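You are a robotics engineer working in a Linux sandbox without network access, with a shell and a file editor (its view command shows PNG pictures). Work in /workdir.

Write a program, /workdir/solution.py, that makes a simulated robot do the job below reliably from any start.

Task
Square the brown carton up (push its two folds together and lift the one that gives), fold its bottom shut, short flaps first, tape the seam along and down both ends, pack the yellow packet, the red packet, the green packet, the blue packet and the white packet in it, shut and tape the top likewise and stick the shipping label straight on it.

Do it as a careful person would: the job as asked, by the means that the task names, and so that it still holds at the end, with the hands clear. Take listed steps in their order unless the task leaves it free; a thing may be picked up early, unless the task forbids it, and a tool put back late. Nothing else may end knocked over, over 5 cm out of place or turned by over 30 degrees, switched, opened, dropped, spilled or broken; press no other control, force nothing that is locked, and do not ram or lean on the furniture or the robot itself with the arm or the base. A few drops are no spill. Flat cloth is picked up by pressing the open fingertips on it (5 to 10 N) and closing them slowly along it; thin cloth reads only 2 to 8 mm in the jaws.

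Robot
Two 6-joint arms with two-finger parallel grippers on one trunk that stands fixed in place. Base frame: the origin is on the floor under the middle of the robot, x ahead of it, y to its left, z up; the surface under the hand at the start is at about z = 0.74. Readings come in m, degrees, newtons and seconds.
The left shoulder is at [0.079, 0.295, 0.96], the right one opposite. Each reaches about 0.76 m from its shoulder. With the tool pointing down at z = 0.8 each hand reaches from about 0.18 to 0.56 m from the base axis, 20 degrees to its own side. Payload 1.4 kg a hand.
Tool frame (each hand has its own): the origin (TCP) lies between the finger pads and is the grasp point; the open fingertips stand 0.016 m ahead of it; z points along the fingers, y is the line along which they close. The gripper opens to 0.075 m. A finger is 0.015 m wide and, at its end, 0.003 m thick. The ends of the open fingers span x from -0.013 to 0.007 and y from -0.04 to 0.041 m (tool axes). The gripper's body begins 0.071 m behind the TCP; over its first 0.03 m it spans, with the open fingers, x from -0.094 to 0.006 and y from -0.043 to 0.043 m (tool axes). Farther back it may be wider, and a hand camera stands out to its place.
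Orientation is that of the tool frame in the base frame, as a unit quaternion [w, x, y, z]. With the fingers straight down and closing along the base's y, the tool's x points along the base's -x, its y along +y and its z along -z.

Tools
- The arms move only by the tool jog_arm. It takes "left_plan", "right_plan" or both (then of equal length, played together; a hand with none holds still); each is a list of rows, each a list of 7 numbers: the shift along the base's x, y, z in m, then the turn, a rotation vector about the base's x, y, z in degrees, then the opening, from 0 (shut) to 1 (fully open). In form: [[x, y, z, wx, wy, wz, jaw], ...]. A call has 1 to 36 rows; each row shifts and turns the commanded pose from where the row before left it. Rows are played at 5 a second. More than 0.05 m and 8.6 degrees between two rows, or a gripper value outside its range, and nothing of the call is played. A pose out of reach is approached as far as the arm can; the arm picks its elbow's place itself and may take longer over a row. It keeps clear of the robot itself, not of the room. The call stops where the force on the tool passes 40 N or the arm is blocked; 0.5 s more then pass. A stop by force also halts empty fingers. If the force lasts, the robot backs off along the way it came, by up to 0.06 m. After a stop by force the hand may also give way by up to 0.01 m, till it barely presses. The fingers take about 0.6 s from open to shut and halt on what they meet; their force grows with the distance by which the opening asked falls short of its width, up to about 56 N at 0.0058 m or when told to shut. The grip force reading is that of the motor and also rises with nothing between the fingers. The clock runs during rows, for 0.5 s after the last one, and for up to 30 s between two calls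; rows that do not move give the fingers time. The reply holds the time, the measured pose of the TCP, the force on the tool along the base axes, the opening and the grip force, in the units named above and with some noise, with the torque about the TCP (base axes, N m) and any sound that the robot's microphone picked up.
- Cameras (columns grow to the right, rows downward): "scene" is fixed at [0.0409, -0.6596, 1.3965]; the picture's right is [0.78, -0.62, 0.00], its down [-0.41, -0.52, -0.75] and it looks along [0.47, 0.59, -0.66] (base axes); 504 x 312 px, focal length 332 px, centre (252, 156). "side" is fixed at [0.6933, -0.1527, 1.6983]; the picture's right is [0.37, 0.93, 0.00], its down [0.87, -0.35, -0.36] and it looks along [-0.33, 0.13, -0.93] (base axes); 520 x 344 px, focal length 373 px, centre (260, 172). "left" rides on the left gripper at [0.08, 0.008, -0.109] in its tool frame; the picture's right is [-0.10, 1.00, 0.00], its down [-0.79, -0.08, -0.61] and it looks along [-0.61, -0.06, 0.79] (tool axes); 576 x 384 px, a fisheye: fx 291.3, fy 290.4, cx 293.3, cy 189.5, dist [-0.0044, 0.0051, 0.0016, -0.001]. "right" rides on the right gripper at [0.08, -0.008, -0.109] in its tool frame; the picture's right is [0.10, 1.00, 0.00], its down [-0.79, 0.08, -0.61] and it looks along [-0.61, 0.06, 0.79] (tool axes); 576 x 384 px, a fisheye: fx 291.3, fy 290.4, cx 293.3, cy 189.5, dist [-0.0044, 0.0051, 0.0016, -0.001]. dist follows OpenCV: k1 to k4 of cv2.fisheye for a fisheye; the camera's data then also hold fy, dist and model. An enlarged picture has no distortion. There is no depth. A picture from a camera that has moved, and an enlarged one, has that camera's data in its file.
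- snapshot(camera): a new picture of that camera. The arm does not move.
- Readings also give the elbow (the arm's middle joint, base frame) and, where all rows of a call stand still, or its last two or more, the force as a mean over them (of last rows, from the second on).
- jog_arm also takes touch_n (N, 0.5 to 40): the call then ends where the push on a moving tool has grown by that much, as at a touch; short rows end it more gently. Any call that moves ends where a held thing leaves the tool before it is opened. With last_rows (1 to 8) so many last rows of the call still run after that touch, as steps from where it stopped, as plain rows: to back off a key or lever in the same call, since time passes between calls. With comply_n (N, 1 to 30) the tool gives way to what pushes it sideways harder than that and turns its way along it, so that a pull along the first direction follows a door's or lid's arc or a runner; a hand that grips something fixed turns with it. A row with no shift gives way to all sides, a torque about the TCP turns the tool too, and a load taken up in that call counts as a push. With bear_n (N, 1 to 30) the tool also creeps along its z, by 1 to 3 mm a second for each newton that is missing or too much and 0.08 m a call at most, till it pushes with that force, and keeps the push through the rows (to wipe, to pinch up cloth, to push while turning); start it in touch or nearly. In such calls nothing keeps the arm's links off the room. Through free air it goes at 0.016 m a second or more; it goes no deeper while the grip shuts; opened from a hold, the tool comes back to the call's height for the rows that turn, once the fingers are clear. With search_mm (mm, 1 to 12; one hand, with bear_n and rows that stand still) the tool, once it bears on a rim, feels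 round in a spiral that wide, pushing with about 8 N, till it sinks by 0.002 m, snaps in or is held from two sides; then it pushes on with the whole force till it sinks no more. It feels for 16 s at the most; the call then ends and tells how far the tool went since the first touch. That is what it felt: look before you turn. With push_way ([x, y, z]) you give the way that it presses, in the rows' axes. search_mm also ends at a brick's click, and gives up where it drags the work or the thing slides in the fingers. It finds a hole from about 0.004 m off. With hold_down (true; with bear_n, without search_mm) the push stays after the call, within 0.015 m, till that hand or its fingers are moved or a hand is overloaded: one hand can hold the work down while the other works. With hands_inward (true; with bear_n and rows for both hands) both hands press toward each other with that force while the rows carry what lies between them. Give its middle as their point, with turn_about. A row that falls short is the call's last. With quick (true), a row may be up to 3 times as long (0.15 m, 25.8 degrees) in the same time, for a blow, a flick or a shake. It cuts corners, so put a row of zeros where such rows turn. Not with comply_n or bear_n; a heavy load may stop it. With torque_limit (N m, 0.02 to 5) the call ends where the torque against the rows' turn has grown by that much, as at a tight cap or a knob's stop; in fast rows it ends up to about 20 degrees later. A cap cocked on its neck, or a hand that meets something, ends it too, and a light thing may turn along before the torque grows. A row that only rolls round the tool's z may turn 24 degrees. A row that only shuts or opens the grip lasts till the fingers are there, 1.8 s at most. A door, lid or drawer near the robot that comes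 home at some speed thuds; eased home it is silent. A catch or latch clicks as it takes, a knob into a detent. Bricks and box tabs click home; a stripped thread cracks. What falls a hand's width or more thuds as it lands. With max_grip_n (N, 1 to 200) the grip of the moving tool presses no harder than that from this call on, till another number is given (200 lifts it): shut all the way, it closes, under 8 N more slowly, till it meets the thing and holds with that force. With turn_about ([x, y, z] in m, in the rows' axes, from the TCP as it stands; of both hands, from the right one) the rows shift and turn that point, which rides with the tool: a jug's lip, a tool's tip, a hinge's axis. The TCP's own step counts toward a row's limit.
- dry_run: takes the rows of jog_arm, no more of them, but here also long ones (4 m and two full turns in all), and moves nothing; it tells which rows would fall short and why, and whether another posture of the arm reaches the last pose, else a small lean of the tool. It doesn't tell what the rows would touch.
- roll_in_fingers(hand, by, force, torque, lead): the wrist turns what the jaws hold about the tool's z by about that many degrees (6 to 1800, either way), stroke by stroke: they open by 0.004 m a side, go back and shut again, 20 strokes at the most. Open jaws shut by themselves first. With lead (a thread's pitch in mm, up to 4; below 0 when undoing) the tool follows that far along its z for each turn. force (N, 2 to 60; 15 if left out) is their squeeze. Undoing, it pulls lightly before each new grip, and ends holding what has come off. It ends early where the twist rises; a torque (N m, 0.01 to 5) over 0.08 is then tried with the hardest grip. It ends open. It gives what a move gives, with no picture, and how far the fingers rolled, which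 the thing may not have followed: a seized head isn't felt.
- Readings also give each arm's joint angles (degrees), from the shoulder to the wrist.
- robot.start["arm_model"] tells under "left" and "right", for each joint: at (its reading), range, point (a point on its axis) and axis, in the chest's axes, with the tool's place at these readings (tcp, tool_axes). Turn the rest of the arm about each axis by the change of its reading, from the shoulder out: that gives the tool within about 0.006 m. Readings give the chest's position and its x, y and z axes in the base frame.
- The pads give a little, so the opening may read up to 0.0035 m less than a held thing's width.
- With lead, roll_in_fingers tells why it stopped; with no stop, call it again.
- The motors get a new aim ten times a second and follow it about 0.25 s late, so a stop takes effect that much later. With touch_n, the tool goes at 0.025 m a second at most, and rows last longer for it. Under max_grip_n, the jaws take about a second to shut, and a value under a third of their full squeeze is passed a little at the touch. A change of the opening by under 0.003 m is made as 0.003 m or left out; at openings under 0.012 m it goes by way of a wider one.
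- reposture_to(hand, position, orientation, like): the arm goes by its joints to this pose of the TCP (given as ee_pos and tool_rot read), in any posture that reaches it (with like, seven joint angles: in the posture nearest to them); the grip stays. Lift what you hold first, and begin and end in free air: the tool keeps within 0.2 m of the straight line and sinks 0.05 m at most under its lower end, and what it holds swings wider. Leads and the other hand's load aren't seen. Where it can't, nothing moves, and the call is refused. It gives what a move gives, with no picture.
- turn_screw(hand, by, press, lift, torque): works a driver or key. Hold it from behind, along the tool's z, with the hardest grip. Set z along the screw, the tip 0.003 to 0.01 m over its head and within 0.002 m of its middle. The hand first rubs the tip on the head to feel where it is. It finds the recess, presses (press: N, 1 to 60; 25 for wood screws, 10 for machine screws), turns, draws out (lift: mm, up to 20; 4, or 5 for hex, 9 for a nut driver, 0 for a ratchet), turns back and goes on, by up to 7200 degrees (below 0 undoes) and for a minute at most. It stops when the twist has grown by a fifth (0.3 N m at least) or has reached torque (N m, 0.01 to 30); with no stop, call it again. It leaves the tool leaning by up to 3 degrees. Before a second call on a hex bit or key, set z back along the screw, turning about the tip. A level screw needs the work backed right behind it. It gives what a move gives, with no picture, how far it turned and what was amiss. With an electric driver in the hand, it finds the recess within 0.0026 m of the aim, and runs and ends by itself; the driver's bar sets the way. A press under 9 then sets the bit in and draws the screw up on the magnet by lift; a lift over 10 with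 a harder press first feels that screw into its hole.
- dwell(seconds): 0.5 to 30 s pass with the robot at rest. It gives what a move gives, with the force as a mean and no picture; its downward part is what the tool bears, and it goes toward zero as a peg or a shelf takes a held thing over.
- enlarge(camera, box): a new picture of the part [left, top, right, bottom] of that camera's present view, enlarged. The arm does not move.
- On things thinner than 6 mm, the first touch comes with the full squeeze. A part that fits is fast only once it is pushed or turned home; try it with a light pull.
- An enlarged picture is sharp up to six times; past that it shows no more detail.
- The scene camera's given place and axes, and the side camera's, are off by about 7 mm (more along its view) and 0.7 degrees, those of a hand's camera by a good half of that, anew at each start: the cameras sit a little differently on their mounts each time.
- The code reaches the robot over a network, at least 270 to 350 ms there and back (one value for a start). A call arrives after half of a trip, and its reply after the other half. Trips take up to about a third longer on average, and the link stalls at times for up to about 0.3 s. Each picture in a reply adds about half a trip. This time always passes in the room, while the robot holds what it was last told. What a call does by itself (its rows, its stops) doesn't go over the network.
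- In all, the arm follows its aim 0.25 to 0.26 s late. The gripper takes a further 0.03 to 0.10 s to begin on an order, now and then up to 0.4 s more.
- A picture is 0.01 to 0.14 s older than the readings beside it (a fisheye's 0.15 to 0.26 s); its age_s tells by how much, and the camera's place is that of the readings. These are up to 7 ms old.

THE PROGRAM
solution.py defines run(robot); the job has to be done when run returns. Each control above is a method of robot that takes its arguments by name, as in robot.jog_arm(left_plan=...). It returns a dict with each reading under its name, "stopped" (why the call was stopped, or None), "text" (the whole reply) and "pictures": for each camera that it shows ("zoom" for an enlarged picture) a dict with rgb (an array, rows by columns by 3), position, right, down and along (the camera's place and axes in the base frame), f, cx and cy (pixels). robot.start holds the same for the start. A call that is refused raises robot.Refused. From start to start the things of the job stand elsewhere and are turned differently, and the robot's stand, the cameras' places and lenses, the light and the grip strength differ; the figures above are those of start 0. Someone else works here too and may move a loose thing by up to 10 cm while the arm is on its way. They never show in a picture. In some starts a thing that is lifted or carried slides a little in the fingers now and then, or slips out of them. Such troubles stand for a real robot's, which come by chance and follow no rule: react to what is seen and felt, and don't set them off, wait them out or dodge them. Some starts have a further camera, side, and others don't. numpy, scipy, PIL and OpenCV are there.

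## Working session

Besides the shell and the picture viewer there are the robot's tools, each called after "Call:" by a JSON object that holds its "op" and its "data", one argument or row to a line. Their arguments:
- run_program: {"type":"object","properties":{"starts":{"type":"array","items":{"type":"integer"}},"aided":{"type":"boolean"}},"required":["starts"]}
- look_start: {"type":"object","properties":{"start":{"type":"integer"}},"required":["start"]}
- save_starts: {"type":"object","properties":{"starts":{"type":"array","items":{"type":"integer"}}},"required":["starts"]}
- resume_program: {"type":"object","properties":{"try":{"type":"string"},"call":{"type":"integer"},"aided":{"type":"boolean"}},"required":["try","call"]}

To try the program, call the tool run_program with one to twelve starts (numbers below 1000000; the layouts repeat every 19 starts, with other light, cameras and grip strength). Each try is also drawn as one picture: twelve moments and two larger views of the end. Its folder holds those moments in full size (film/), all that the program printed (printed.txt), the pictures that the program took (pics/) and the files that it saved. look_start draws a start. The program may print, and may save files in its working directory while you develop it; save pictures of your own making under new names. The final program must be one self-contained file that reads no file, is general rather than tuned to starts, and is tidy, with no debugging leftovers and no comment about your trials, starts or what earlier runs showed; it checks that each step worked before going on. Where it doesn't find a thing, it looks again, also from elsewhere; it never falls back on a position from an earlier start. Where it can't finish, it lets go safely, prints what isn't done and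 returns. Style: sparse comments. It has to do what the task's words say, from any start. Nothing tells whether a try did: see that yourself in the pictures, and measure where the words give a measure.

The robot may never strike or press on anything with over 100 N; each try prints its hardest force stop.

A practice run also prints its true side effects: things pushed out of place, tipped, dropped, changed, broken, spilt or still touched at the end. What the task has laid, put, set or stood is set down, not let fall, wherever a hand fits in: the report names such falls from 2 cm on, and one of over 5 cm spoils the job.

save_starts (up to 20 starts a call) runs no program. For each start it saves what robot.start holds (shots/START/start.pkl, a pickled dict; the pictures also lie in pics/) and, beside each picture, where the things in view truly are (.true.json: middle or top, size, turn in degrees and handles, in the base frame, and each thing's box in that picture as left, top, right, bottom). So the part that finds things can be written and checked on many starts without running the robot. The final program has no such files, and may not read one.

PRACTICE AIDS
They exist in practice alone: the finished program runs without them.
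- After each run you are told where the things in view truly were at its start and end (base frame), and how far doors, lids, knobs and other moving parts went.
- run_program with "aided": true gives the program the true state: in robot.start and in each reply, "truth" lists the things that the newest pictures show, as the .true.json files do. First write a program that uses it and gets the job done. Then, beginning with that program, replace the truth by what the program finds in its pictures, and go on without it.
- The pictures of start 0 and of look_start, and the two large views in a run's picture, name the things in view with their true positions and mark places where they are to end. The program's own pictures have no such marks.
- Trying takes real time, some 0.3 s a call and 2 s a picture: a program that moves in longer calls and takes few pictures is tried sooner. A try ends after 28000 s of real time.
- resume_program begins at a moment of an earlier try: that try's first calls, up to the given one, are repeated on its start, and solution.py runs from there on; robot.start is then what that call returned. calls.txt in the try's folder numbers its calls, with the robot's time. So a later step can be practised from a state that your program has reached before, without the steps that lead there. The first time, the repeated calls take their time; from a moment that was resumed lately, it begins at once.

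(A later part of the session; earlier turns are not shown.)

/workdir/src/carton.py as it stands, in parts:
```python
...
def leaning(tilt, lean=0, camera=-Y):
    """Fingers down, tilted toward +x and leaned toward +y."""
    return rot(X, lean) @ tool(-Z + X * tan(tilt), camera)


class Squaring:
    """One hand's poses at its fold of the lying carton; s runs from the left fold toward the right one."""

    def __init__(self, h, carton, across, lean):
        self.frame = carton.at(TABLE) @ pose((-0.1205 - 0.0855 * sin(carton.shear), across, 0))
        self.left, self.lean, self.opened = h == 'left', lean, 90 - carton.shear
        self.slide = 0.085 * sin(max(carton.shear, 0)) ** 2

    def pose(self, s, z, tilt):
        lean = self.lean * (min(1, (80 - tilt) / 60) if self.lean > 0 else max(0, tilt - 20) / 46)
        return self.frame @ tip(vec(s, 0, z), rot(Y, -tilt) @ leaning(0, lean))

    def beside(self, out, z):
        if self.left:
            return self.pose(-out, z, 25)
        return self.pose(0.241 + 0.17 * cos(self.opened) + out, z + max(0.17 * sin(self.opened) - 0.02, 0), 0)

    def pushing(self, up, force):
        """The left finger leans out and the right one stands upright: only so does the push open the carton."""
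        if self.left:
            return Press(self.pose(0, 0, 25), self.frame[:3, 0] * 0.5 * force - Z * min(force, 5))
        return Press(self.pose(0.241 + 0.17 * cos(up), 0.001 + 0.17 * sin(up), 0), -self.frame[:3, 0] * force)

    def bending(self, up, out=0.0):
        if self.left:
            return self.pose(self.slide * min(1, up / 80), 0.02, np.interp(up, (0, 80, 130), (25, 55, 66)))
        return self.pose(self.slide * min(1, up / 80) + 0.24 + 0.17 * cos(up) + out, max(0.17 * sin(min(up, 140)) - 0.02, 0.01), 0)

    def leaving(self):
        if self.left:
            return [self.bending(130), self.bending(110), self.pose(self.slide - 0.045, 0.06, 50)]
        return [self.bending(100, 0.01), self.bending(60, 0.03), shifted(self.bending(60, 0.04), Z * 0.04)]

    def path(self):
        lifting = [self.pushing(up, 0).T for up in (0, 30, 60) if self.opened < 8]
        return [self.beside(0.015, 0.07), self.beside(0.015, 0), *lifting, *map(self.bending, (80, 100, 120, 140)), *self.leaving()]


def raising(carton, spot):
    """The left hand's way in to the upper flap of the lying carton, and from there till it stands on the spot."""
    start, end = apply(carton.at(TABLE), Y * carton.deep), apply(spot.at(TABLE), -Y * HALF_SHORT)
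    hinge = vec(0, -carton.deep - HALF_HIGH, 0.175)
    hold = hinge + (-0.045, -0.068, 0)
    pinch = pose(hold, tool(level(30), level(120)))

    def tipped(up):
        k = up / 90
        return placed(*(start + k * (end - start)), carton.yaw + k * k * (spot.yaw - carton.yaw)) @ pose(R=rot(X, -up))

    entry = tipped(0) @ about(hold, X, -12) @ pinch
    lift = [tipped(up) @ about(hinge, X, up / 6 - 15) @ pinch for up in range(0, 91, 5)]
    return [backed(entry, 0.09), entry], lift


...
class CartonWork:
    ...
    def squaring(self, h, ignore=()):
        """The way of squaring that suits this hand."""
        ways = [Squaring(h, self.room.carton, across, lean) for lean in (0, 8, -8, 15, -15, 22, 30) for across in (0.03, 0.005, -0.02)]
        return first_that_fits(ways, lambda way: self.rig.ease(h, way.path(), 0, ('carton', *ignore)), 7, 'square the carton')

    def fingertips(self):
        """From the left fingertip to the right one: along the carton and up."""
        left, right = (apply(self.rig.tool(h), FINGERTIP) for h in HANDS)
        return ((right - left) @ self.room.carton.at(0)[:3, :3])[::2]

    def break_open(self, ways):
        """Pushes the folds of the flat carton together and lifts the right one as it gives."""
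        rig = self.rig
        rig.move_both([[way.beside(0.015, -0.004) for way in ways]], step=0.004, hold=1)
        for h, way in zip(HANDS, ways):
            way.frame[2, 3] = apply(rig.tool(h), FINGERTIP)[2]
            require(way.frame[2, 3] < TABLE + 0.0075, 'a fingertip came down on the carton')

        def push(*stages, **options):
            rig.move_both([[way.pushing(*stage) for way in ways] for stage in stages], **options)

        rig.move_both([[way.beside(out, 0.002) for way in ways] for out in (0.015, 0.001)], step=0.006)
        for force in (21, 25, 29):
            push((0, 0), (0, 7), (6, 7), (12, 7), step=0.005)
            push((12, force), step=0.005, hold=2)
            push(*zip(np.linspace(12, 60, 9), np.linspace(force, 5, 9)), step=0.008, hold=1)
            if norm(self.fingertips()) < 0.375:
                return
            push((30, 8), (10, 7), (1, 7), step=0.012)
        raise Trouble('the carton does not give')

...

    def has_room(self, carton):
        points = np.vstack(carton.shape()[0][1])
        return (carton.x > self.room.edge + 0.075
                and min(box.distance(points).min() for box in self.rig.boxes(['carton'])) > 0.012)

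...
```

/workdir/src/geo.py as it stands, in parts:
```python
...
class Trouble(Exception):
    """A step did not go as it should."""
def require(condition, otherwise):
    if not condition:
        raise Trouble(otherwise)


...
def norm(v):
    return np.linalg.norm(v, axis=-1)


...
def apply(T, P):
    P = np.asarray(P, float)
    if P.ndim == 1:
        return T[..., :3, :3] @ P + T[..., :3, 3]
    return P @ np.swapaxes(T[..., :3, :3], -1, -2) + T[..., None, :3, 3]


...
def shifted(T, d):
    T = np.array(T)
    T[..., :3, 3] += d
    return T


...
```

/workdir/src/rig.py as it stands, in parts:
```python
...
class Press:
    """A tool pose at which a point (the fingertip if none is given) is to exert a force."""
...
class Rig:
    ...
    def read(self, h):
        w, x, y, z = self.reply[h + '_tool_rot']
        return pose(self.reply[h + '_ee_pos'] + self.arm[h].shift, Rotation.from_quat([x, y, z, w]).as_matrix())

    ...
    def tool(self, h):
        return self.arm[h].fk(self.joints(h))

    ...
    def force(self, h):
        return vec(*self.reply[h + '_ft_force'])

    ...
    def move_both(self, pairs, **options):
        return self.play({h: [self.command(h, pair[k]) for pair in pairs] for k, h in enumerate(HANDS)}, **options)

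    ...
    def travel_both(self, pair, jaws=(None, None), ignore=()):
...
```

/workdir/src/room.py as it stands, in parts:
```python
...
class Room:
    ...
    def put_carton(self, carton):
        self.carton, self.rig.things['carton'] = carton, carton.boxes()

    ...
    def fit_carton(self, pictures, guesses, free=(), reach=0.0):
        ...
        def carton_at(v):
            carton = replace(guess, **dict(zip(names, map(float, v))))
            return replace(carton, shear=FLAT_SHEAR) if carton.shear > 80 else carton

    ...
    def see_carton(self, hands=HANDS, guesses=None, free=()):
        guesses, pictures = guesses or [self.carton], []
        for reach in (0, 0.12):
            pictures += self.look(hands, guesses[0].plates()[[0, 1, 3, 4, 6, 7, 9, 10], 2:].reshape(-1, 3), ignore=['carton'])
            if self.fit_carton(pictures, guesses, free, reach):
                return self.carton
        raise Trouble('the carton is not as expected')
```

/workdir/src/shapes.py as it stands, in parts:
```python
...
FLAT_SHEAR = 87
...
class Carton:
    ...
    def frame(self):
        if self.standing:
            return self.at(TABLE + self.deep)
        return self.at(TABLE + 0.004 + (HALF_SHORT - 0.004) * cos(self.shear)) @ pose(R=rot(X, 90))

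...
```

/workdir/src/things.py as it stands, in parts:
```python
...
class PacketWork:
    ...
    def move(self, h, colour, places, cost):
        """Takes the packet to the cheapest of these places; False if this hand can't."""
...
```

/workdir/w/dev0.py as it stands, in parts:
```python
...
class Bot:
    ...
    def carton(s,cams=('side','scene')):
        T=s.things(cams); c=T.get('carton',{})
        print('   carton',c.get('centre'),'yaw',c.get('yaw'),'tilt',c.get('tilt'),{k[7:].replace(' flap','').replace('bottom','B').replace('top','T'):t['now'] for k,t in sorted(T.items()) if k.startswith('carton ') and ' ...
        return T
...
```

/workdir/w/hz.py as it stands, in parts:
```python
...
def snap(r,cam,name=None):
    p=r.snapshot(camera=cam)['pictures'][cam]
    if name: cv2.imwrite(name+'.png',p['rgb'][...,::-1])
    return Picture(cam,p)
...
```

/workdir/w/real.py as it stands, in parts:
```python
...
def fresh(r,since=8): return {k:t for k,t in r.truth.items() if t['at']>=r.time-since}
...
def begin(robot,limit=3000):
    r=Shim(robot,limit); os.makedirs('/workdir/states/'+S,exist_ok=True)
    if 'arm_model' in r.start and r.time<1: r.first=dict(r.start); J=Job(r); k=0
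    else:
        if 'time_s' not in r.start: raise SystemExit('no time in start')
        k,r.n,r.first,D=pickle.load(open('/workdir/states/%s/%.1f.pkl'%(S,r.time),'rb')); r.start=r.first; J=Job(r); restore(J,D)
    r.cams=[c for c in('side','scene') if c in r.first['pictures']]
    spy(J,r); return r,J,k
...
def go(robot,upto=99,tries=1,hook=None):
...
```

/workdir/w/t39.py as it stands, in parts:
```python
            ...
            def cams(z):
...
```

```bash
cd /workdir; cat > w/sq.py <<'EOF'
from real import *
def trials(robot,T,forces=(7,10,13,16,19,22)):
    r,J,k=begin(robot,2500); rig=J.rig; C=J.carton
    def th():
        snap(r,r.cams[0]); t=fresh(r,.1); return [round(180-t[k]['now'] if 'back' in k else t[k]['now'],1) for k in t if k.endswith('wall')][:1]
    for tl,tr,zr,phi,frac,down in T:
        c=J.room.carton=replace(J.room.carton,shear=FLAT_SHEAR); c=J.room.see_carton(HANDS)
        W=[Squaring(h,c,.005,8 if h=='left' else 0) for h in HANDS]; u=W[0].frame[:3,0]
        L=lambda s,z,F=0,d=0:Press(W[0].pose(s,z,tl),u*F*frac-Z*d)
        R=lambda s,z,up=0,F=0:Press(W[1].pose(s*cos(up),s*sin(up)+z,-tr),-(u*cos(up)+Z*sin(up))*F)
        rig.travel_both((L(-.015,.06).T,R(.425,.06).T),(0,0))
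        rig.move_both([(L(-.015,.012),R(.425,.012))],step=.015); rig.move_both([(L(-.015,-.003),R(.425,-.003))],step=.004,hold=1)
        print('TRIAL',tl,tr,zr,phi,frac,down)
        tips=lambda:' '.join('%s %.0f° F%.0f'%((1000*apply(inv(W[0].frame),apply(rig.tool(h),FINGERTIP))).round(1),np.degrees(np.arcsin(rig.tool(h)[:3,2]@u)),norm(rig.force(h))) for h in HANDS)
        print('  ',tips())
        rig.move_both([(L(-.015,.002),R(.425,zr+.001)),(L(0,.001),R(.413,zr))],step=.005,hold=1)
        try:
            rig.move_both([(L(0,0,5,down),R(.413,zr,0,5))],step=.004,hold=1); print('  ',tips())
            rig.move_both([(L(0,0,6,down),R(.413,zr,p,6)) for p in np.linspace(1,phi,4)],step=.01,hold=1)
            for F in forces:
                rig.move_both([(L(0,0,F,down),R(.413,zr,phi,F))],step=.004,hold=1); t=th(); print('  ',F,t,tips())
                if t and t[0]>5: print('POPPED'); break
            rig.move_both([(L(0,0,5),R(.413,zr,phi,5)),(L(0,0,5),R(.413,zr+.003,0,5))],step=.01)
        except Trouble as e: print('  ',str(e)[:90])
        rig.move_both([(L(-.015,.01),R(.425,.01)),(L(-.015,.06),R(.425,.06))],step=.02); print('   after',th())
EOF
cat > solution.py <<'EOF'
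import sys; sys.path.insert(0,'/workdir/w')
import sq
def run(robot): sq.trials(robot,[(25,-10,.001,4,.8,4),(25,-20,.001,4,.8,4),(25,0,.001,4,.8,4),(25,-10,.005,3,.8,4),(18,-10,.001,4,.8,4),(32,-10,.001,4,.8,4),(25,20,.009,4,.8,4)])
EOF
```

```text
(no output)
```

Call:
{"op": "resume_program", "data": {
  "try": "067_start3",
  "call": 97,
  "aided": true
}}

```text
start 3: the program ran to its end; ended at 460 s after 130 calls; force stops 0; side effects: none; picture: runs/072_start3/film.png
truly, at the start (base frame, m): brown carton middle [0.455, -0.18, 0.742], turned -90.0 degrees; yellow packet middle [0.308, 0.021, 0.757], turned -112.0 degrees; brown carton inside top [0.41, -0.18, 0.828], turned -90.0 degrees; red packet middle [0.329, 0.141, 0.757], turned -51.0 degrees; green packet middle [0.418, -0.001, 0.757], turned 178.0 degrees; blue packet middle [0.511, 0.062, 0.757], turned -84.0 degrees; white packet middle [0.648, -0.167, 0.757], turned -111.0 degrees; shipping label middle [0.65, 0.065, 0.815], turned -90.0 degrees; brown carton left bottom flap middle [0.365, -0.145, 0.749], turned to 0.0 degrees (shut 90.0, open 0.0); brown carton front bottom flap middle [0.361, -0.18, 0.742], turned to 0.0 degrees (shut 90.0, open 0.0); brown carton left wall middle [0.455, -0.145, 0.749], turned to 2.0 degrees (shut 90.0, open 0.0); brown carton back bottom flap middle [0.361, -0.35, 0.752], turned to 0.0 degrees (shut 90.0, open 0.0); brown carton left top flap middle [0.545, -0.145, 0.749], turned to 0.0 degrees (shut 90.0, open 0.0); brown carton right bottom flap middle [0.365, -0.385, 0.745], turned to -0.0 degrees (shut 90.0, open 0.0); brown carton back wall middle [0.455, -0.35, 0.752], turned to 178.0 degrees (shut 90.0, open 0.0);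 brown carton front top flap middle [0.549, -0.18, 0.742], turned to 0.0 degrees (shut 90.0, open 0.0)
truly, at the end (base frame, m): brown carton middle [0.464, -0.174, 0.742], turned -83.0 degrees; yellow packet middle [0.429, 0.103, 0.757], turned -120.0 degrees; brown carton inside top [0.419, -0.18, 0.828], turned -83.0 degrees; red packet middle [0.329, 0.141, 0.757], turned -51.0 degrees; green packet middle [0.403, 0.203, 0.757], turned -140.0 degrees; blue packet middle [0.511, 0.062, 0.757], turned -84.0 degrees; white packet middle [0.522, 0.175, 0.757], turned -1.0 degrees; shipping label middle [0.65, 0.065, 0.815], turned -90.0 degrees; brown carton right wall middle [0.49, -0.378, 0.745], turned to 2.0 degrees (shut 90.0, open 0.0); brown carton left wall middle [0.459, -0.139, 0.749], turned to 2.0 degrees (shut 90.0, open 0.0); red tape gun middle [0.444, -0.625, 0.769], turned 24.0 degrees; brown carton right bottom flap middle [0.401, -0.389, 0.745], turned to -0.1 degrees (shut 90.0, open 0.0); brown carton back wall middle [0.485, -0.342, 0.752], turned to 178.0 degrees (shut 90.0, open 0.0); brown carton left top flap middle [0.548, -0.128, 0.749], turned to 0.1 degrees (shut 90.0, open 0.0); brown carton left bottom flap middle [0.37, -0.151, 0.748], turned to 0.2 degrees (shut 90.0, open 0.0); brown carton back bottom flap middle [0.392, -0.354, 0.751], turned to 0.2 degrees (shut 90.0, open 0.0)
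truly, parts that move: brown carton left bottom flap turns from 90 (shut) to 0 (open) degrees: 0 at the start, 0 to 0.3 on the way, 0.2 at the end; brown carton front bottom flap turns from 90 (shut) to 0 (open) degrees: 0 at the start, 0 to 0.1 on the way, 0.1 at the end; brown carton left wall turns from 90 (shut) to 0 (open) degrees: 2 at the start, 2 to 12.6 on the way, 2 at the end; brown carton back bottom flap turns from 90 (shut) to 0 (open) degrees: 0 at the start, 0 to 0.2 on the way, 0.2 at the end; brown carton left top flap turns from 90 (shut) to 0 (open) degrees: 0 at the start, 0 to 0.1 on the way, 0.1 at the end; brown carton right bottom flap turns from 90 (shut) to 0 (open) degrees: -0 at the start, -0.1 to -0 on the way, -0.1 at the end; brown carton back wall turns from 90 (shut) to 0 (open) degrees: 178 at the start, 167.4 to 178 on the way, 178 at the end; brown carton front top flap turns from 90 (shut) to 0 (open) degrees: 0 at the start, 0 to 0 on the way, 0 at the end
```

```bash
cd $(/workdir/last); cut -c1-200 log.txt
```

```text
  #101 fit True q0.86 (0.454 -0.271 -91 sh87 L e0 n0 f0) err[-2 -5  1] dyaw-0.8 tilt0 bW=178 cpu0.1
TRIAL 25 -10 0.001 4 0.8 4
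   [-14.7  -2.7   1.4] 25° F10 [422.9   0.5  -0.4] 10° F4
   [ 0.3 -1.2  1.7] 25° F14 [413.1   2.6   0.3] 11° F8
   7 [2.0] [-0.  -1.9  0.8] 24° F18 [409.2   7.8  27.2] 11° F10
   10 [11.5] [ 1.1 -2.6  1.1] 24° F21 [405.5   8.9  26.8] 11° F13
POPPED
   after [2.0]
  #119 fit True q0.85 (0.458 -0.270 -89 sh87 L e0 n0 f0) err[ 0 -4  1] dyaw0.4 tilt0 bW=178 cpu0.1
TRIAL 25 -20 0.001 4 0.8 4
   [-15.9  -1.6   1.2] 25° F5 [423.7  -1.   -0.8] 19° F4
   [-0.3 -1.1  2.1] 25° F13 [414.7   5.5   1.6] 22° F10
   7 [2.0] [-0.2 -1.4  1.9] 24° F19 [411.7   6.2  28.6] 22° F17
   10 [12.6] [ 0.5 -2.8  1.5] 24° F20 [406.9  10.4  29.5] 21° F13
POPPED
   after [2.0]
  #137 fit True q0.88 (0.460 -0.268 -89 sh87 L e0 n0 f0) err[ 0 -4  1] dyaw-0.7 tilt0 bW=178 cpu0.1
TRIAL 25 0 0.001 4 0.8 4
   [-16.8  -2.5   1. ] 24° F9 [422.8  -0.5  -0.3] -1° F6
   [ 1.  -3.4  2. ] 25° F14 [411.7   1.6  -1.3] 1° F14
   7 [2.0] [ 0.9 -4.8  1. ] 24° F18 [408.    7.2  28. ] 1° F9
   10 [2.0] [ 2.3 -5.3  1.2] 24° F18 [405.8   8.6  26. ] 1° F15
   13 [11.1] [ 3.3 -6.1  1.8] 23° F23 [402.8  11.9  25.2] 1° F15
POPPED
   after [2.0]
  #157 fit True q0.87 (0.465 -0.266 -87 sh87 L e0 n0 f0) err[ 1 -1  1] dyaw-0.1 tilt0 bW=178 cpu0.1
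TRIAL 25 -10 0.005 3 0.8 4
   [-15.   -3.    0.7] 25° F9 [425.8  -1.5  -1.3] 10° F5
   [ 0.9 -2.4  1.8] 25° F13 [411.5   3.5   3.7] 11° F8
   7 [2.0] [ 1.1 -4.5  0.8] 24° F14 [408.8   6.4  21.9] 11° F17
   10 [9.1] [ 2.4 -4.8  1.8] 24° F15 [406.4   9.   21.8] 11° F18
POPPED
   after [2.0]
  #175 fit True q0.89 (0.468 -0.266 -86 sh87 L e0 n0 f0) err[ 1 -3  1] dyaw0.1 tilt0 bW=178 cpu0.1
TRIAL 18 -10 0.001 4 0.8 4
   [-14.9  -3.2   0.5] 18° F8 [424.2  -3.2  -1.5] 10° F5
   [-0.5 -3.   0.9] 17° F14 [412.3   5.    0.3] 11° F8
   7 [2.0] [ 0.4 -3.8  1.1] 17° F16 [408.8   7.   25.6] 11° F17
   10 [11.0] [ 1.1 -4.2  1.6] 17° F13 [406.2   7.7  25.2] 11° F19
POPPED
   after [2.0]
  #193 fit True q0.87 (0.469 -0.264 -84 sh87 L e0 n0 f0) err[ 1 -2  1] dyaw0.5 tilt0 bW=178 cpu0.1
TRIAL 32 -10 0.001 4 0.8 4
   [-14.4  -4.4   1.5] 32° F5 [423.   -2.6  -1.4] 10° F7
   [ 0.6 -3.6  1.7] 32° F16 [413.7   1.6  -1.1] 11° F14
   7 [2.0] [ 0.7 -3.9  1.6] 32° F14 [410.5   5.1  26.9] 11° F10
   10 [12.1] [ 2.3 -4.9  2.4] 32° F21 [407.    8.7  27.5] 12° F14
POPPED
   after [2.0]
  #211 fit True q0.88 (0.472 -0.262 -84 sh87 L e0 n0 f0) err[ 2 -3  1] dyaw0.5 tilt0 bW=178 cpu0.1
TRIAL 25 20 0.009 4 0.8 4
   [-15.3  -3.9   0.8] 25° F8 [423.5  -3.8  -1.7] -13° F8
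   [ 1.2 -2.7  2.7] 25° F14 [408.9   2.4   4.6] -13° F8
   7 [2.0] [ 1.3 -4.6  1.2] 24° F16 [406.3   6.4  32.2] -13° F18
   10 [2.0] [ 2.5 -5.6  1.6] 24° F18 [404.7  12.2  31.9] -13° F9
   13 [12.1] [ 3.3 -5.8  1.8] 24° F23 [400.9  16.3  33.3] -13° F13
POPPED
   after [2.0]
```

```bash
cd /workdir; python3 - <<'EOF'
import re
s=open('src/carton.py').read()
s=s.replace("""        return self.pose(0.241 + 0.17 * cos(self.opened) + out, z + max(0.17 * sin(self.opened) - 0.02, 0), 0)
""","""        return self.pose(0.243 + 0.17 * cos(self.opened) + out, z + max(0.17 * sin(self.opened) - 0.02, 0), 10 * (self.opened < 8))
""")
s=s.replace('''        """The left finger leans out and the right one stands upright: only so does the push open the carton."""
        if self.left:
            return Press(self.pose(0, 0, 25), self.frame[:3, 0] * 0.5 * force - Z * min(force, 5))
        return Press(self.pose(0.241 + 0.17 * cos(up), 0.001 + 0.17 * sin(up), 0), -self.frame[:3, 0] * force)
''','''        """Both fingers lean left, to meet the lower wall at the left fold and the upper one at the right: else the carton locks."""
        if self.left:
            return Press(self.pose(0, 0, 25), self.frame[:3, 0] * 0.8 * force - Z * 4)
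        return Press(self.pose(0.243 + 0.17 * cos(up), 0.001 + 0.168 * sin(up), np.interp(up, (20, 60), (10, 0))), -self.frame[:3, 0] * force)
''')
s=s.replace('''        rig.move_both([[way.beside(0.015, -0.004) for way in ways]], step=0.004, hold=1)
        for h, way in zip(HANDS, ways):
            way.frame[2, 3] = apply(rig.tool(h), FINGERTIP)[2]
            require(way.frame[2, 3] < TABLE + 0.0075, 'a fingertip came down on the carton')
''','''        rig.move_both([[way.beside(0.015, -0.003) for way in ways]], step=0.004, hold=1)
        require(max(apply(rig.tool(h), FINGERTIP)[2] for h in HANDS) < TABLE + 0.006, 'a fingertip came down on the carton')
''')
s=s.replace('''        for force in (21, 25, 29):
            push((0, 0), (0, 7), (6, 7), (12, 7), step=0.005)
            push((12, force), step=0.005, hold=2)
            push(*zip(np.linspace(12, 60, 9), np.linspace(force, 5, 9)), step=0.008, hold=1)
''','''        for force in (13, 17, 21):
            push((0, 5), (9, 6), (9, force), step=0.005, hold=2)
            push(*zip(np.linspace(12, 60, 9), np.linspace(force - 2, 5, 9)), step=0.008, hold=1)
''')
open('src/carton.py','w').write(s)
s=open('src/room.py').read()
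s=s.replace("return replace(carton, shear=FLAT_SHEAR) if carton.shear > 80 else carton","return replace(carton, shear=FLAT_SHEAR if carton.shear > 80 else max(carton.shear, -45))")
open('src/room.py','w').write(s)
EOF
cat src/shapes.py
cat > solution.py <<'EOF'
import sys; sys.path.insert(0,'/workdir/w')
import real
def run(robot): real.go(robot,4,hook=real.chatty)
EOF
```

```text
from eyes import *

# ---------------------------------------------------------------- shapes

COLOURS = ('yellow', 'red', 'green', 'blue', 'white')
PACKET = vec(0.095, 0.05, 0.034)
HALF_LONG, HALF_SHORT, HALF_HIGH, SHUT, FLAP = 0.1238, 0.088, 0.0505, 0.053, 0.085
FLAT_SHEAR = 87
LABEL, FEEDER = vec(0.076, 0.114), vec(0.12, 0.118, 0.075)
ROLL, ROLLER = vec(0.035, 0.009, 0), vec(0.139, -0.05, 0)
GUN_BOXES = (((0.035, 0.009, 0), (0.106, 0.106, 0.058)), ((-0.087, -0.017, -0.003), (0.134, 0.024, 0.052)),
             ((0.118, -0.036, 0), (0.07, 0.055, 0.058)))


def rectangle(x0, x1, y0, y1, z):
    return np.array([(x0, y0, z), (x1, y0, z), (x1, y1, z), (x0, y1, z)])


def circle(middle, radius, n=16):
    return np.array([middle + radius * level(360 * k / n) for k in range(n)])


def traced(corners, n):
    """A polygon with n points to each edge, so that it bends with the fisheye."""
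    s = (np.arange(n) / n)[:, None]
    return (corners[:, None] * (1 - s) + np.roll(corners, -1, 0)[:, None] * s).reshape(-1, 3)


def prism(top, height, n=3):
    low = top - Z * height
    sides = [np.array([top[k - 1], top[k], low[k], low[k - 1]]) for k in range(len(top))]
    return [traced(p, n) for p in [top] + sides]


def block(size, middle=np.zeros(3), n=3):
    x, y, z = np.asarray(size) / 2
    return prism(rectangle(-x, x, -y, y, z) + middle, 2 * z, n)


def moved(shape, T):
    return [(kind, [apply(T, p) for p in polygons]) for kind, polygons in shape]


def packet_shape(colour, size=None):
    """Layers of (what shows there, polygons); without a size the packet lies print up."""
    body = block(PACKET if size is None else size)
    layers = [(colour + ' top', body[:1])] + ([] if colour == 'white' else [(colour + ' side', body)])
    if size is None:
        stripe = traced(rectangle(-0.0475, 0.0475, -0.025, -0.014, 0.017), 3)
        layers += [('red' if colour in ('yellow', 'white') else 'white', [stripe]),
                   ('disc', [circle(vec(-0.03, 0.006, 0.017), 0.013)])]
    return layers


@dataclass(frozen=True)
class Carton:
    """Lying, its upper end faces the robot. The angles are those of the upper end's flaps."""
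    x: float
    y: float
    yaw: float
    shear: float = 0
    standing: bool = False
    floored: bool = False
    near: float = 0
    far: float = 0
    ends: float = 0

    @property
    def deep(self):
        return SHUT if self.floored else HALF_HIGH + FLAP

    def at(self, z):
        return placed(self.x, self.y, z, self.yaw)

    def rim(self):
        return self.at(TABLE + self.deep + SHUT)

    def frame(self):
        if self.standing:
            return self.at(TABLE + self.deep)
        return self.at(TABLE + 0.004 + (HALF_SHORT - 0.004) * cos(self.shear)) @ pose(R=rot(X, 90))

    def plates(self):
        less = 0.0046 * abs(sin(self.shear))
        end, side = (HALF_LONG - less) * X, (HALF_SHORT - less) * vec(sin(self.shear), cos(self.shear), 0)
        corners = [-end - side, end - side, end + side, side - end]
        plates = []
        for k, upper in enumerate((self.near, self.ends, self.far, self.ends)):
            a, b = corners[k], corners[(k + 1) % 4]
            along = unit(b - a)
            inward = vec(-along[1], along[0], 0)
            plates.append(np.array([a, b, b, a]) + np.outer((1, 1, -1, -1), Z * HALF_HIGH))
            for up, bent in ((1, upper), (-1, 90 * self.floored)):
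                foot = np.array([a + along * 0.004, b - along * 0.004]) + Z * up * HALF_HIGH
                plates.append(np.vstack([foot, foot[::-1] + FLAP * (Z * up * cos(bent) + inward * sin(bent))]))
        return apply(self.frame(), np.vstack(plates)).reshape(-1, 4, 3)

    def shape(self):
        return moved(FLAT_SHAPE, self.at(TABLE)) if self.shear > 80 else [('card', [traced(p, 6) for p in self.plates()])]

    def boxes(self):
        return [Box(pose(p.mean(0), tool(p[3] - p[0], p[1] - p[0])), (norm(p[1] - p[0]), 0.004, norm(p[3] - p[0])))
                for p in self.plates()]


FLAT_SHAPE = [('card', prism(rectangle(-0.2025, 0.2025, -0.134, 0.134, 0.012), 0.012, 8))]
GUN_SHAPE = [('red', [circle(ROLL + Z * 0.027, 0.037)] + block((0.13, 0.02, 0.034), vec(-0.089, -0.017, 0))),
             ('roll', prism(circle(ROLL + Z * 0.024, 0.053), 0.048, 1))]
LABEL_SHAPE = [('paper', [traced(rectangle(-0.038, 0.038, -0.057, 0.057, 0), 4)]),
               ('feeder', [traced(rectangle(-0.056, 0.056, -0.022, 0.079, 0), 4)])]
LEAFLET_SHAPE = [('white', [rectangle(0, 0.035, -0.2, 0.2, 0)])]
```

Call:
{"op": "resume_program", "data": {
  "try": "067_start3",
  "call": 97,
  "aided": true
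}}

```text
start 3: the program ran to its end; ended at 355 s after 60 calls; force stops 1, the hardest at 47 N; side effects: ct carton right is still touched; ct carton left is still touched; picture: runs/073_start3/film.png
truly, at the start (base frame, m): brown carton middle [0.455, -0.18, 0.742], turned -90.0 degrees; yellow packet middle [0.308, 0.021, 0.757], turned -112.0 degrees; brown carton inside top [0.41, -0.18, 0.828], turned -90.0 degrees; red packet middle [0.329, 0.141, 0.757], turned -51.0 degrees; green packet middle [0.418, -0.001, 0.757], turned 178.0 degrees; blue packet middle [0.511, 0.062, 0.757], turned -84.0 degrees; white packet middle [0.648, -0.167, 0.757], turned -111.0 degrees; shipping label middle [0.65, 0.065, 0.815], turned -90.0 degrees; brown carton left bottom flap middle [0.365, -0.145, 0.749], turned to 0.0 degrees (shut 90.0, open 0.0); brown carton front bottom flap middle [0.361, -0.18, 0.742], turned to 0.0 degrees (shut 90.0, open 0.0); brown carton left wall middle [0.455, -0.145, 0.749], turned to 2.0 degrees (shut 90.0, open 0.0); brown carton back bottom flap middle [0.361, -0.35, 0.752], turned to 0.0 degrees (shut 90.0, open 0.0); brown carton left top flap middle [0.545, -0.145, 0.749], turned to 0.0 degrees (shut 90.0, open 0.0); brown carton right bottom flap middle [0.365, -0.385, 0.745], turned to -0.0 degrees (shut 90.0, open 0.0); brown carton back wall middle [0.455, -0.35, 0.752], turned to 178.0 degrees (shut 90.0, open 0.0); brown carton front top flap middle [0.549, -0.18, 0.742], turned to 0.0 degrees (shut 90.0, open 0.0)
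truly, at the end (base frame, m): brown carton middle [0.43, -0.134, 0.745], turned -81.0 degrees; yellow packet middle [0.429, 0.103, 0.757], turned -120.0 degrees; brown carton inside top [0.386, -0.141, 0.831], turned -81.0 degrees; red packet middle [0.329, 0.141, 0.757], turned -51.0 degrees; green packet middle [0.403, 0.203, 0.757], turned -140.0 degrees; blue packet middle [0.511, 0.066, 0.757], turned -82.0 degrees; white packet middle [0.522, 0.175, 0.757], turned -1.0 degrees; shipping label middle [0.65, 0.065, 0.815], turned -90.0 degrees; brown carton left wall middle [0.418, -0.055, 0.821], turned to 60.7 degrees (shut 90.0, open 0.0); brown carton right wall middle [0.456, -0.295, 0.821], turned to 60.7 degrees (shut 90.0, open 0.0); brown carton left bottom flap middle [0.329, -0.069, 0.821], turned to 0.2 degrees (shut 90.0, open 0.0); brown carton right top flap middle [0.545, -0.281, 0.821], turned to 0.3 degrees (shut 90.0, open 0.0); brown carton back wall middle [0.443, -0.215, 0.897], turned to 119.3 degrees (shut 90.0, open 0.0); brown carton left top flap middle [0.507, -0.041, 0.821], turned to 0.2 degrees (shut 90.0, open 0.0); brown carton back top flap middle [0.536, -0.2, 0.897], turned to 0.0 degrees (shut 90.0, open 0.0); brown carton right bottom flap middle [0.367, -0.309, 0.821], turned to 0.1 degrees (shut 90.0, open 0.0)
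truly, parts that move: brown carton left bottom flap turns from 90 (shut) to 0 (open) degrees: 0 at the start, 0 to 0.3 on the way, 0.2 at the end; brown carton front bottom flap turns from 90 (shut) to 0 (open) degrees: 0 at the start, -0.1 to 0 on the way, 0 at the end; brown carton left wall turns from 90 (shut) to 0 (open) degrees: 2 at the start, 2 to 62.3 on the way, 60.7 at the end; brown carton back bottom flap turns from 90 (shut) to 0 (open) degrees: 0 at the start, 0 to 0.2 on the way, 0.2 at the end; brown carton left top flap turns from 90 (shut) to 0 (open) degrees: 0 at the start, 0 to 0.2 on the way, 0.2 at the end; brown carton right bottom flap turns from 90 (shut) to 0 (open) degrees: -0 at the start, -0 to 0.1 on the way, 0.1 at the end; brown carton back wall turns from 90 (shut) to 0 (open) degrees: 178 at the start, 117.8 to 178 on the way, 119.3 at the end; brown carton front top flap turns from 90 (shut) to 0 (open) degrees: 0 at the start, 0 to 0 on the way, 0 at the end
```

```bash
cd $(/workdir/last); cut -c1-200 log.txt
```

```text
    #98  l[ 0.382 -0.146  0.952] e[ 4  0 -5] 1° F[11 -6  1]
    #100  r[ 0.295 -0.398  0.978] e[-2  1 -1] 1° F[ 1 -2  1]
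  #101 fit True q0.86 (0.455 -0.271 -91 sh87 L e0 n0 f0) err[-1 -5  1] dyaw-0.6 tilt0 bW=178 cpu0.1
    #102  l[ 0.459 -0.05   0.814] e[-3  0  4] 2° F[-7  4  1]
    #103  r[ 0.48  -0.487  0.81 ] e[-3  6  0] 2° F[-9  3  1]
    #105  l[ 0.462 -0.049  0.756] e[0 1 4] 1° F[-1  0  3] r[ 0.481 -0.491  0.755] e[-1  3  3] 1° F[0 1 2] bW=178
    #107  l[ 0.462 -0.05   0.741] e[0 0 4] 0° F[-2  1  3] r[ 0.482 -0.491  0.74 ] e[-1  2  3] 0° F[ 0 -1  4] bW=178
    #109  l[ 0.464 -0.065  0.746] e[2 0 4] 1° F[-11   8   3] r[ 0.482 -0.483  0.741] e[-1 -4 -1] 1° F[ 9 -3 -2] bW=178
    #111  l[ 0.459 -0.07   0.746] e[ 9 30 -3] 6° F[12 14 13] r[ 0.496 -0.47   0.766] e[ 10 -55   4] 14° F[  4 -20  -1] bW=178
    #113  l[ 0.46  -0.062  0.745] e[ 3 13  7] 2° F[ 2  9 14] r[ 0.507 -0.432  0.892] e[ 22 -60   4] 16° F[  2 -19   4] bW=178
    #115  l[ 0.459 -0.065  0.745] e[ 4 17  5] 3° F[ 7  8 12] r[ 0.493 -0.473  0.747] e[  7 -27   7] 7° F[-1 -6  2] bW=178
    #117  l[ 0.451 -0.069  0.747] e[ 6 42 -7] 10° F[11 18 14] r[ 0.505 -0.462  0.766] e[ 19 -66   4] 17° F[  1 -22  -1] bW=178 lW=2
    #119  l[ 0.453 -0.061  0.746] e[-4 14  8] 3° F[ 3  8 14] r[ 0.507 -0.43   0.89 ] e[ 22 -58   2] 15° F[  3 -19   4] bW=178
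    #121  l[ 0.452 -0.064  0.746] e[-3 17  6] 3° F[-6 14 13] r[ 0.493 -0.47   0.745] e[  8 -25   5] 6° F[ 1 -6  2] bW=178
    #123  l[ 0.442 -0.122  0.765] e[3 3 3] 1° F[-4  3  2] r[ 0.486 -0.376  0.761] e[ 2 -5 -1] 1° F[ 1 -1  1] bW=178
    #125  l[ 0.457 -0.09   0.751] e[  0 -13  13] 5° F[ 8 -8  4] r[ 0.484 -0.369  0.882] e[ 0 -1 -5] 1° F[ 0  0 -3] bW=178
    #127  l[ 0.463 -0.146  0.76 ] e[2 4 1] 1° F[2 0 3] r[ 0.485 -0.42   0.887] e[ 2 -1  0] 1° F[-2  2  1] bW=178
    #129  l[ 0.463 -0.149  0.762] e[2 1 2] 1° F[0 0 3] r[ 0.484 -0.26   0.83 ] e[-1  0  1] 1° F[1 0 2] bW=178
    #131  l[ 0.462 -0.106  0.802] e[ 1 -1  2] 1° F[ 9 -6 -4] r[ 0.484 -0.498  0.907] e[ 2 -4 -1] 1° F[-12   5  -2] bW=178
    #132  l[ 0.35  -0.145  1.006] e[2 1 3] 1° F[ 4 -3 -1]
    #134  r[ 0.278 -0.304  0.996] e[ 0 -2  0] 1° F[ 4 -3  5]
  #135 fit False q0.49 (0.430 -0.290 -91 sh0 L e0 n0 f0) err[-18  -4  21] bW=178 cpu0.2
    #136  l[ 0.336 -0.177  0.977] e[-1  3  0] 1° F[ 6 -5  0]
    #138  r[ 0.305 -0.35   0.989] e[ 1 -1 -1] 1° F[-4  2 -3]
  #139 fit True q0.89 (0.445 -0.220 -83 sh87 L e0 n0 f0) err[ 1 -3  1] dyaw0.2 tilt0 bW=178 cpu0.6
    #140  l[0.392 0.002 0.808] e[-5  5 -2] 2° F[ 5 -4 -2]
    #141  r[ 0.499 -0.434  0.809] e[-3  2 -1] 1° F[-10   1   1]
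    #143  l[ 0.397 -0.001  0.755] e[0 2 3] 1° F[1 0 3] r[ 0.502 -0.434  0.75 ] e[-1  1 -2] 1° F[-4 -1  1] tilt0 bW=178
    #145  l[ 0.396 -0.     0.742] e[-2  3  5] 1° F[-8  8 14] r[ 0.501 -0.436  0.739] e[-2  0  2] 1° F[2 0 7] tilt0 bW=178
    #147  l[ 0.401 -0.014  0.745] e[1 3 3] 1° F[-5  4  3] r[ 0.502 -0.428  0.74 ] e[ 1 -6 -2] 1° F[ 6 -2 -1] tilt0 bW=178
    #149  l[ 0.397 -0.019  0.744] e[  5  31 -10] 8° F[ 2 16  9] r[ 0.522 -0.407  0.766] e[ 26 -49   4] 13° F[  2 -14   0] tilt0 bW=169 lW=11 rW=11
    #151  l[ 0.398 -0.017  0.743] e[ 4 10  3] 2° F[-4  6  9] r[ 0.502 -0.331  0.884] e[ 13 -18  -3] 5° F[ 4 -4  1] tilt0 bW=118 lW=62 rW=62
    #153  l[ 0.398 -0.017  0.743] e[0 0 0] 0° F[1 5 6] r[ 0.496 -0.336  0.886] e[0 0 0] 0° F[-1 -2  0] tilt0 bW=119 lW=61 rW=61
!! TROUBLE squaring the carton : stopped in row 5 (left hand): the force on the tool passed its limit at 47 N (the readings are from after the stop); the commanded pose is now the measured one ['squar
   t353 l p[ 0.393 -0.01   0.756] e[0. 0. 0.] er0.0 F[1.2 5.1 6.5] o0.0000 g0 q[ 36  41 113  -4  82  50]
   t353 r p[ 0.494 -0.337  0.902] e[0. 0. 0.] er0.0 F[-0.7 -1.6  0.3] o0.0006 g0 q[ -4  42  65  65  87 -12]
   now (0.445 -0.220 -83 sh87 L e0 n0 f0) err[  7 -36 -72] dyaw-1.8 tilt0 bW=119 lW=61 rW=61
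STOPPED at step 3
```

```bash
cd /workdir; python3 - <<'EOF'
s=open('src/carton.py').read()
a=s.index("class Squaring:"); b=s.index("def raising(")
s=s[:a]+'''class Squaring:
    """One hand's poses at its fold of the lying carton; s runs from the left fold toward the right one."""

    def __init__(self, h, carton, across, lean):
        self.frame = carton.at(TABLE) @ pose((-0.1325 - 0.0855 * sin(carton.shear), across, 0))
        self.left, self.lean, self.opened = h == 'left', lean, 90 - carton.shear
        self.slide = 0.012 + 0.085 * sin(max(carton.shear, 0)) ** 2

    def pose(self, s, z, tilt):
        lean = self.lean * (min(1, (80 - tilt) / 60) if self.lean > 0 else max(0, tilt - 20) / 46)
        return self.frame @ tip(vec(s, 0, z), rot(Y, -tilt) @ leaning(0, lean))

    def beside(self, z):
        if self.left:
            return self.pose(0, z, 25)
        return self.pose(0.268 + 0.17 * cos(self.opened), z + max(0.17 * sin(self.opened) - 0.012, 0), 10 * (self.opened < 20))

    def pushing(self, up, force):
        """Both fingers lean left, to meet the lower wall at the left fold and the upper one at the right: else the carton locks."""
        if self.left:
            return Press(self.pose(0, 0, 25), self.frame[:3, 0] * 0.8 * force - Z * 4)
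        return Press(self.pose(0.243 + 0.17 * cos(up), 0.001 + 0.168 * sin(up), np.interp(up, (20, 60), (10, 0))), -self.frame[:3, 0] * force)

    def bending(self, up, out=0.0):
        s = np.interp(up, (60, 85), (0.008, self.slide))
        if self.left:
            return self.pose(s, 0.02, np.interp(up, (60, 85, 130), (30, 55, 66)))
        return self.pose(s + 0.24 + 0.17 * cos(up) + out, 0.17 * sin(up) - np.interp(up, (60, 85), (0.005, 0.02)), 0)

    def leaving(self):
        if self.left:
            return [self.bending(130), self.bending(110), self.pose(self.slide - 0.045, 0.06, 50)]
        return [self.bending(100, 0.01), self.bending(85, 0.1), shifted(self.bending(85, 0.11), Z * 0.03)]

    def path(self):
        lifting = [self.pushing(up, 0).T for up in (0, 30, 60) if up > self.opened - 8]
        return [self.beside(0.07), self.beside(0), *lifting, *map(self.bending, (60, 85, 100, 120, 140)), *self.leaving()]


'''+s[b:]
a=s.index("    def break_open("); b=s.index("    def has_room(")
s=s[:a]+'''    def push_open(self, ways):
        """Pushes the folds together and lifts the right one as it gives."""
        rig, opened = self.rig, ways[0].opened
        rig.move_both([[way.beside(-0.003) for way in ways]], step=0.004, hold=1)
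        require(apply(rig.tool('left'), FINGERTIP)[2] < TABLE + 0.005, 'a fingertip came down on the carton')

        def push(*stages, **options):
            rig.move_both([[way.pushing(*stage) for way in ways] for stage in stages], **options)

        for force in (13, 17, 21) if opened < 8 else (8,):
            push((opened - 3, 0), (opened - 3, 5), (opened + 6, 6), (opened + 6, force), step=0.005, hold=2)
            push(*zip(np.linspace(opened + 9, 62, 9), np.linspace(force - 2, 4, 9)), step=0.008, hold=1)
            if norm(self.fingertips()) < 0.375:
                return
            push((30, 8), (10, 7), (1, 7), step=0.012)
        raise Trouble('the carton does not give')

    def square(self):
        rig, room = self.rig, self.room
        for _ in range(4):
            front = room.carton.at(0) @ pose(-X * 0.0855 * sin(room.carton.shear))
            guesses = [replace(room.carton, shear=shear, **dict(zip('xy', apply(front, X * 0.0855 * sin(shear)))))
                       for shear in (room.carton.shear, FLAT_SHEAR, 70, 45, 20, 0)]
            carton = room.see_carton(HANDS, guesses, ['shear'])
            if abs(carton.shear) < 12:
                return
            ways = [self.squaring(h) for h in HANDS]
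            rig.travel_both([way.beside(0.07) for way in ways], (0, 0))
            rig.move_both([[way.beside(0.012) for way in ways]], step=0.015)
            if ways[0].opened < 55:
                self.push_open(ways)
            ups = [up for up in (60, 70, 85, 100, 110, 120, 130, 140) if up > ways[0].opened - 10]
            rig.move_both([[way.bending(up) for way in ways] for up in ups], step=0.009, hold=1)
            for more in np.arange(0.012, 0.08, 0.012):
                along, up = self.fingertips()
                if along + up < 0.258:
                    break
                rig.move('right', ways[1].bending(140, -more), step=0.006, hold=1)
            rig.move_both(list(zip(*(way.leaving() for way in ways))), step=0.012)
            x, y, _ = apply(ways[0].frame, X * (ways[0].slide + 0.14) - Y * 0.03)
            room.put_carton(replace(carton, x=x, y=y, shear=0))
        raise Trouble('the carton does not stay square')

'''+s[b:]
open('src/carton.py','w').write(s)
EOF
```

```text
(no output)
```

Call:
{"op": "resume_program", "data": {
  "try": "067_start3",
  "call": 97,
  "aided": true
}}

```text
start 3: the program ran to its end; ended at 358 s after 51 calls; force stops 0; side effects: none; picture: runs/074_start3/film.png
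truly, at the start (base frame, m): brown carton middle [0.455, -0.18, 0.742], turned -90.0 degrees; yellow packet middle [0.308, 0.021, 0.757], turned -112.0 degrees; brown carton inside top [0.41, -0.18, 0.828], turned -90.0 degrees; red packet middle [0.329, 0.141, 0.757], turned -51.0 degrees; green packet middle [0.418, -0.001, 0.757], turned 178.0 degrees; blue packet middle [0.511, 0.062, 0.757], turned -84.0 degrees; white packet middle [0.648, -0.167, 0.757], turned -111.0 degrees; shipping label middle [0.65, 0.065, 0.815], turned -90.0 degrees; brown carton left bottom flap middle [0.365, -0.145, 0.749], turned to 0.0 degrees (shut 90.0, open 0.0); brown carton front bottom flap middle [0.361, -0.18, 0.742], turned to 0.0 degrees (shut 90.0, open 0.0); brown carton left wall middle [0.455, -0.145, 0.749], turned to 2.0 degrees (shut 90.0, open 0.0); brown carton back bottom flap middle [0.361, -0.35, 0.752], turned to 0.0 degrees (shut 90.0, open 0.0); brown carton left top flap middle [0.545, -0.145, 0.749], turned to 0.0 degrees (shut 90.0, open 0.0); brown carton right bottom flap middle [0.365, -0.385, 0.745], turned to -0.0 degrees (shut 90.0, open 0.0); brown carton back wall middle [0.455, -0.35, 0.752], turned to 178.0 degrees (shut 90.0, open 0.0); brown carton front top flap middle [0.549, -0.18, 0.742], turned to 0.0 degrees (shut 90.0, open 0.0)
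truly, at the end (base frame, m): brown carton middle [0.349, -0.244, 0.876], turned -42.0 degrees; yellow packet middle [0.429, 0.103, 0.757], turned -120.0 degrees; brown carton inside top [0.407, -0.18, 0.921], turned -42.0 degrees; red packet middle [0.329, 0.141, 0.757], turned -51.0 degrees; green packet middle [0.403, 0.203, 0.757], turned -140.0 degrees; blue packet middle [0.511, 0.062, 0.757], turned -84.0 degrees; white packet middle [0.522, 0.175, 0.757], turned -1.0 degrees; shipping label middle [0.65, 0.065, 0.815], turned -90.0 degrees; brown carton front bottom flap middle [0.349, -0.243, 0.97], turned to 0.8 degrees (shut 90.0, open 0.0); brown carton left bottom flap middle [0.315, -0.095, 0.966], turned to 0.3 degrees (shut 90.0, open 0.0); brown carton back bottom flap middle [0.46, -0.111, 0.97], turned to 0.7 degrees (shut 90.0, open 0.0); brown carton right bottom flap middle [0.494, -0.26, 0.966], turned to -0.0 degrees (shut 90.0, open 0.0); brown carton left wall middle [0.315, -0.095, 0.876], turned to 92.4 degrees (shut 90.0, open 0.0); brown carton back wall middle [0.46, -0.111, 0.876], turned to 87.6 degrees (shut 90.0, open 0.0); brown carton right wall middle [0.495, -0.259, 0.876], turned to 92.4 degrees (shut 90.0, open 0.0); brown carton left top flap middle [0.315, -0.096, 0.787], turned to 0.9 degrees (shut 90.0, open 0.0)
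truly, parts that move: brown carton left bottom flap turns from 90 (shut) to 0 (open) degrees: 0 at the start, 0 to 0.3 on the way, 0.3 at the end; brown carton front bottom flap turns from 90 (shut) to 0 (open) degrees: 0 at the start, 0 to 0.8 on the way, 0.8 at the end; brown carton left wall turns from 90 (shut) to 0 (open) degrees: 2 at the start, 2 to 135 on the way, 92.4 at the end; brown carton back bottom flap turns from 90 (shut) to 0 (open) degrees: 0 at the start, -7.6 to 0.8 on the way, 0.7 at the end; brown carton left top flap turns from 90 (shut) to 0 (open) degrees: 0 at the start, 0 to 0.9 on the way, 0.9 at the end; brown carton right bottom flap turns from 90 (shut) to 0 (open) degrees: -0 at the start, -0 to -0 on the way, -0 at the end; brown carton back wall turns from 90 (shut) to 0 (open) degrees: 178 at the start, 45 to 178 on the way, 87.6 at the end; brown carton front top flap turns from 90 (shut) to 0 (open) degrees: 0 at the start, 0 to 1.1 on the way, 1.1 at the end
```

```bash
cd $(/workdir/last); cut -c1-200 log.txt
```

```text
    #98  l[ 0.381 -0.146  0.952] e[ 4  0 -5] 1° F[ 8 -4  0]
    #100  r[ 0.294 -0.397  0.978] e[-3  1 -1] 1° F[ 1 -2  1]
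  #101 fit True q0.88 (0.454 -0.270 -91 sh87 L e0 n0 f0) err[-2 -4  1] dyaw-0.8 tilt0 bW=178 cpu0.1
    #102  l[ 0.46  -0.052  0.814] e[-2  0  4] 1° F[-12   7   0]
    #103  r[ 0.455 -0.487  0.81 ] e[-1  3  0] 0° F[-7  3  0]
    #105  l[ 0.461 -0.052  0.756] e[-1  1  4] 0° F[ 0 -1  4] r[ 0.455 -0.487  0.754] e[-1  3  2] 1° F[0 0 2] bW=178
    #107  l[ 0.46  -0.052  0.741] e[-2  0  4] 0° F[-4  3  4] r[ 0.456 -0.488  0.74 ] e[0 2 3] 1° F[0 0 5] bW=178
    #109  l[ 0.455 -0.056  0.741] e[ 5 31 -8] 7° F[ 0 18  7] r[ 0.468 -0.457  0.767] e[  9 -52   5] 14° F[ -3 -17   1] bW=168 lW=12 rW=12
    #111  l[ 0.457 -0.052  0.74 ] e[-1  7  4] 1° F[9 0 6] r[ 0.462 -0.37   0.888] e[  4 -14  -1] 4° F[ 0 -4 -1] bW=115 lW=65 rW=65
    #113  l[ 0.462 -0.141  0.745] e[  1   7 -14] 3° F[ 0  5 -5] r[ 0.453 -0.29   0.842] e[ -6 -29  13] 8° F[-1 -9 21] bW=45 lW=135 rW=135
    #115  l[ 0.463 -0.107  0.8  ] e[ 2 -2  0] 1° F[ 8 -5 -3] r[ 0.457 -0.516  0.92 ] e[ 1 -2  1] 1° F[-11   6  -4] bW=106 lW=74 rW=74
    #116  l[ 0.348 -0.143  1.001] e[ 2  1 -2] 1° F[ 8 -6  0]
    #118  r[ 0.273 -0.301  0.994] e[-3 -1 -2] 1° F[ 3 -2  1]
  #119 fit True q0.84 (0.457 -0.294 -95 sh15 L e0 n0 f0) err[ 4 -2 -1] dyaw-1.2 tilt0 bW=106 lW=74 rW=74 cpu0.2
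    #120  r[ 0.421 -0.447  0.961] e[-1  3 -1] 1° F[-8  3 -4]
    #121  l[ 0.452 -0.137  0.812] e[1 0 2] 1° F[ 4 -3  1]
    #123  l[ 0.449 -0.135  0.753] e[-2  2  1] 1° F[1 0 2] r[ 0.42  -0.447  0.906] e[-2  3  2] 1° F[0 0 2] tilt0 bW=106 lW=74 rW=74
    #125  l[ 0.452 -0.147  0.748] e[  2   8 -11] 4° F[ 2  4 -1] r[ 0.429 -0.301  0.845] e[-10 -34  16] 10° F[-1 -9 28] tilt0 bW=45 lW=135 rW=135
    #127  l[ 0.454 -0.111  0.798] e[ 1  0 -2] 1° F[ 7 -5 -4] r[ 0.418 -0.521  0.921] e[ 2 -2  1] 1° F[-8  4 -2] tilt0 lW=90 rW=90
    #128  l[ 0.293 -0.143  0.963] e[ 0  0 -2] 1° F[ 5 -5  0]
    #130  r[ 0.284 -0.349  0.99 ] e[ 2 -1  0] 1° F[ 4 -2  2]
  #131 fit True q0.78 (0.460 -0.288 -96 sh-2 L e0 n0 f0) err[ 6 -3 -1] dyaw-1.1 tilt0 bW=90 lW=90 rW=90 cpu0.2
   now (0.460 -0.288 -96 sh-2 L e0 n0 f0) err[ 6 -3 -1] dyaw-1.1 tilt0 bW=90 lW=90 rW=90
== step 4 standing it up call 134 t320
    #135  r[ 0.274 -0.468  0.983] e[ 3  2 -1] 2° F[-4  4 -2]
    #136  l[ 0.317 -0.163  0.915] e[-1  0 -7] 2° F[0 0 3]
    #137  l[ 0.354 -0.244  0.918] e[1 1 4] 1° F[-2  5  3]
    #138  l[ 0.355 -0.246  0.925] e[ 2  0 11] 3° F[-1  5  4]
    #139  l[ 0.443 -0.089  0.984] e[-2  0 -2] 1° F[ 5 -7  1]
    #140  l[ 0.443 -0.089  0.983] e[-2  0 -3] 1° F[ 0 -2 -1]
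    #141  l[ 0.419 -0.065  1.052] e[ 2  0 -2] 1° F[ 1  0 -4]
    #142  l[0.371 0.009 1.098] e[ 4  0 -3] 1° F[ 0  1 -4]
    #144  r[ 0.344 -0.281  1.132] e[ 1 -4 -4] 1° F[ 2 -2  3]
  #145 fit True q0.83 (0.408 -0.177 -42 sh0 S e0 n0 f0) err[ 4  0 -1] dyaw0.1 tilt90 bW=88 lW=92 rW=92 cpu0.1
   now (0.408 -0.177 -42 sh0 S e0 n0 f0) err[ 4  0 -1] dyaw0.1 tilt90 bW=88 lW=92 rW=92
== step 5 end call 148 t358
```

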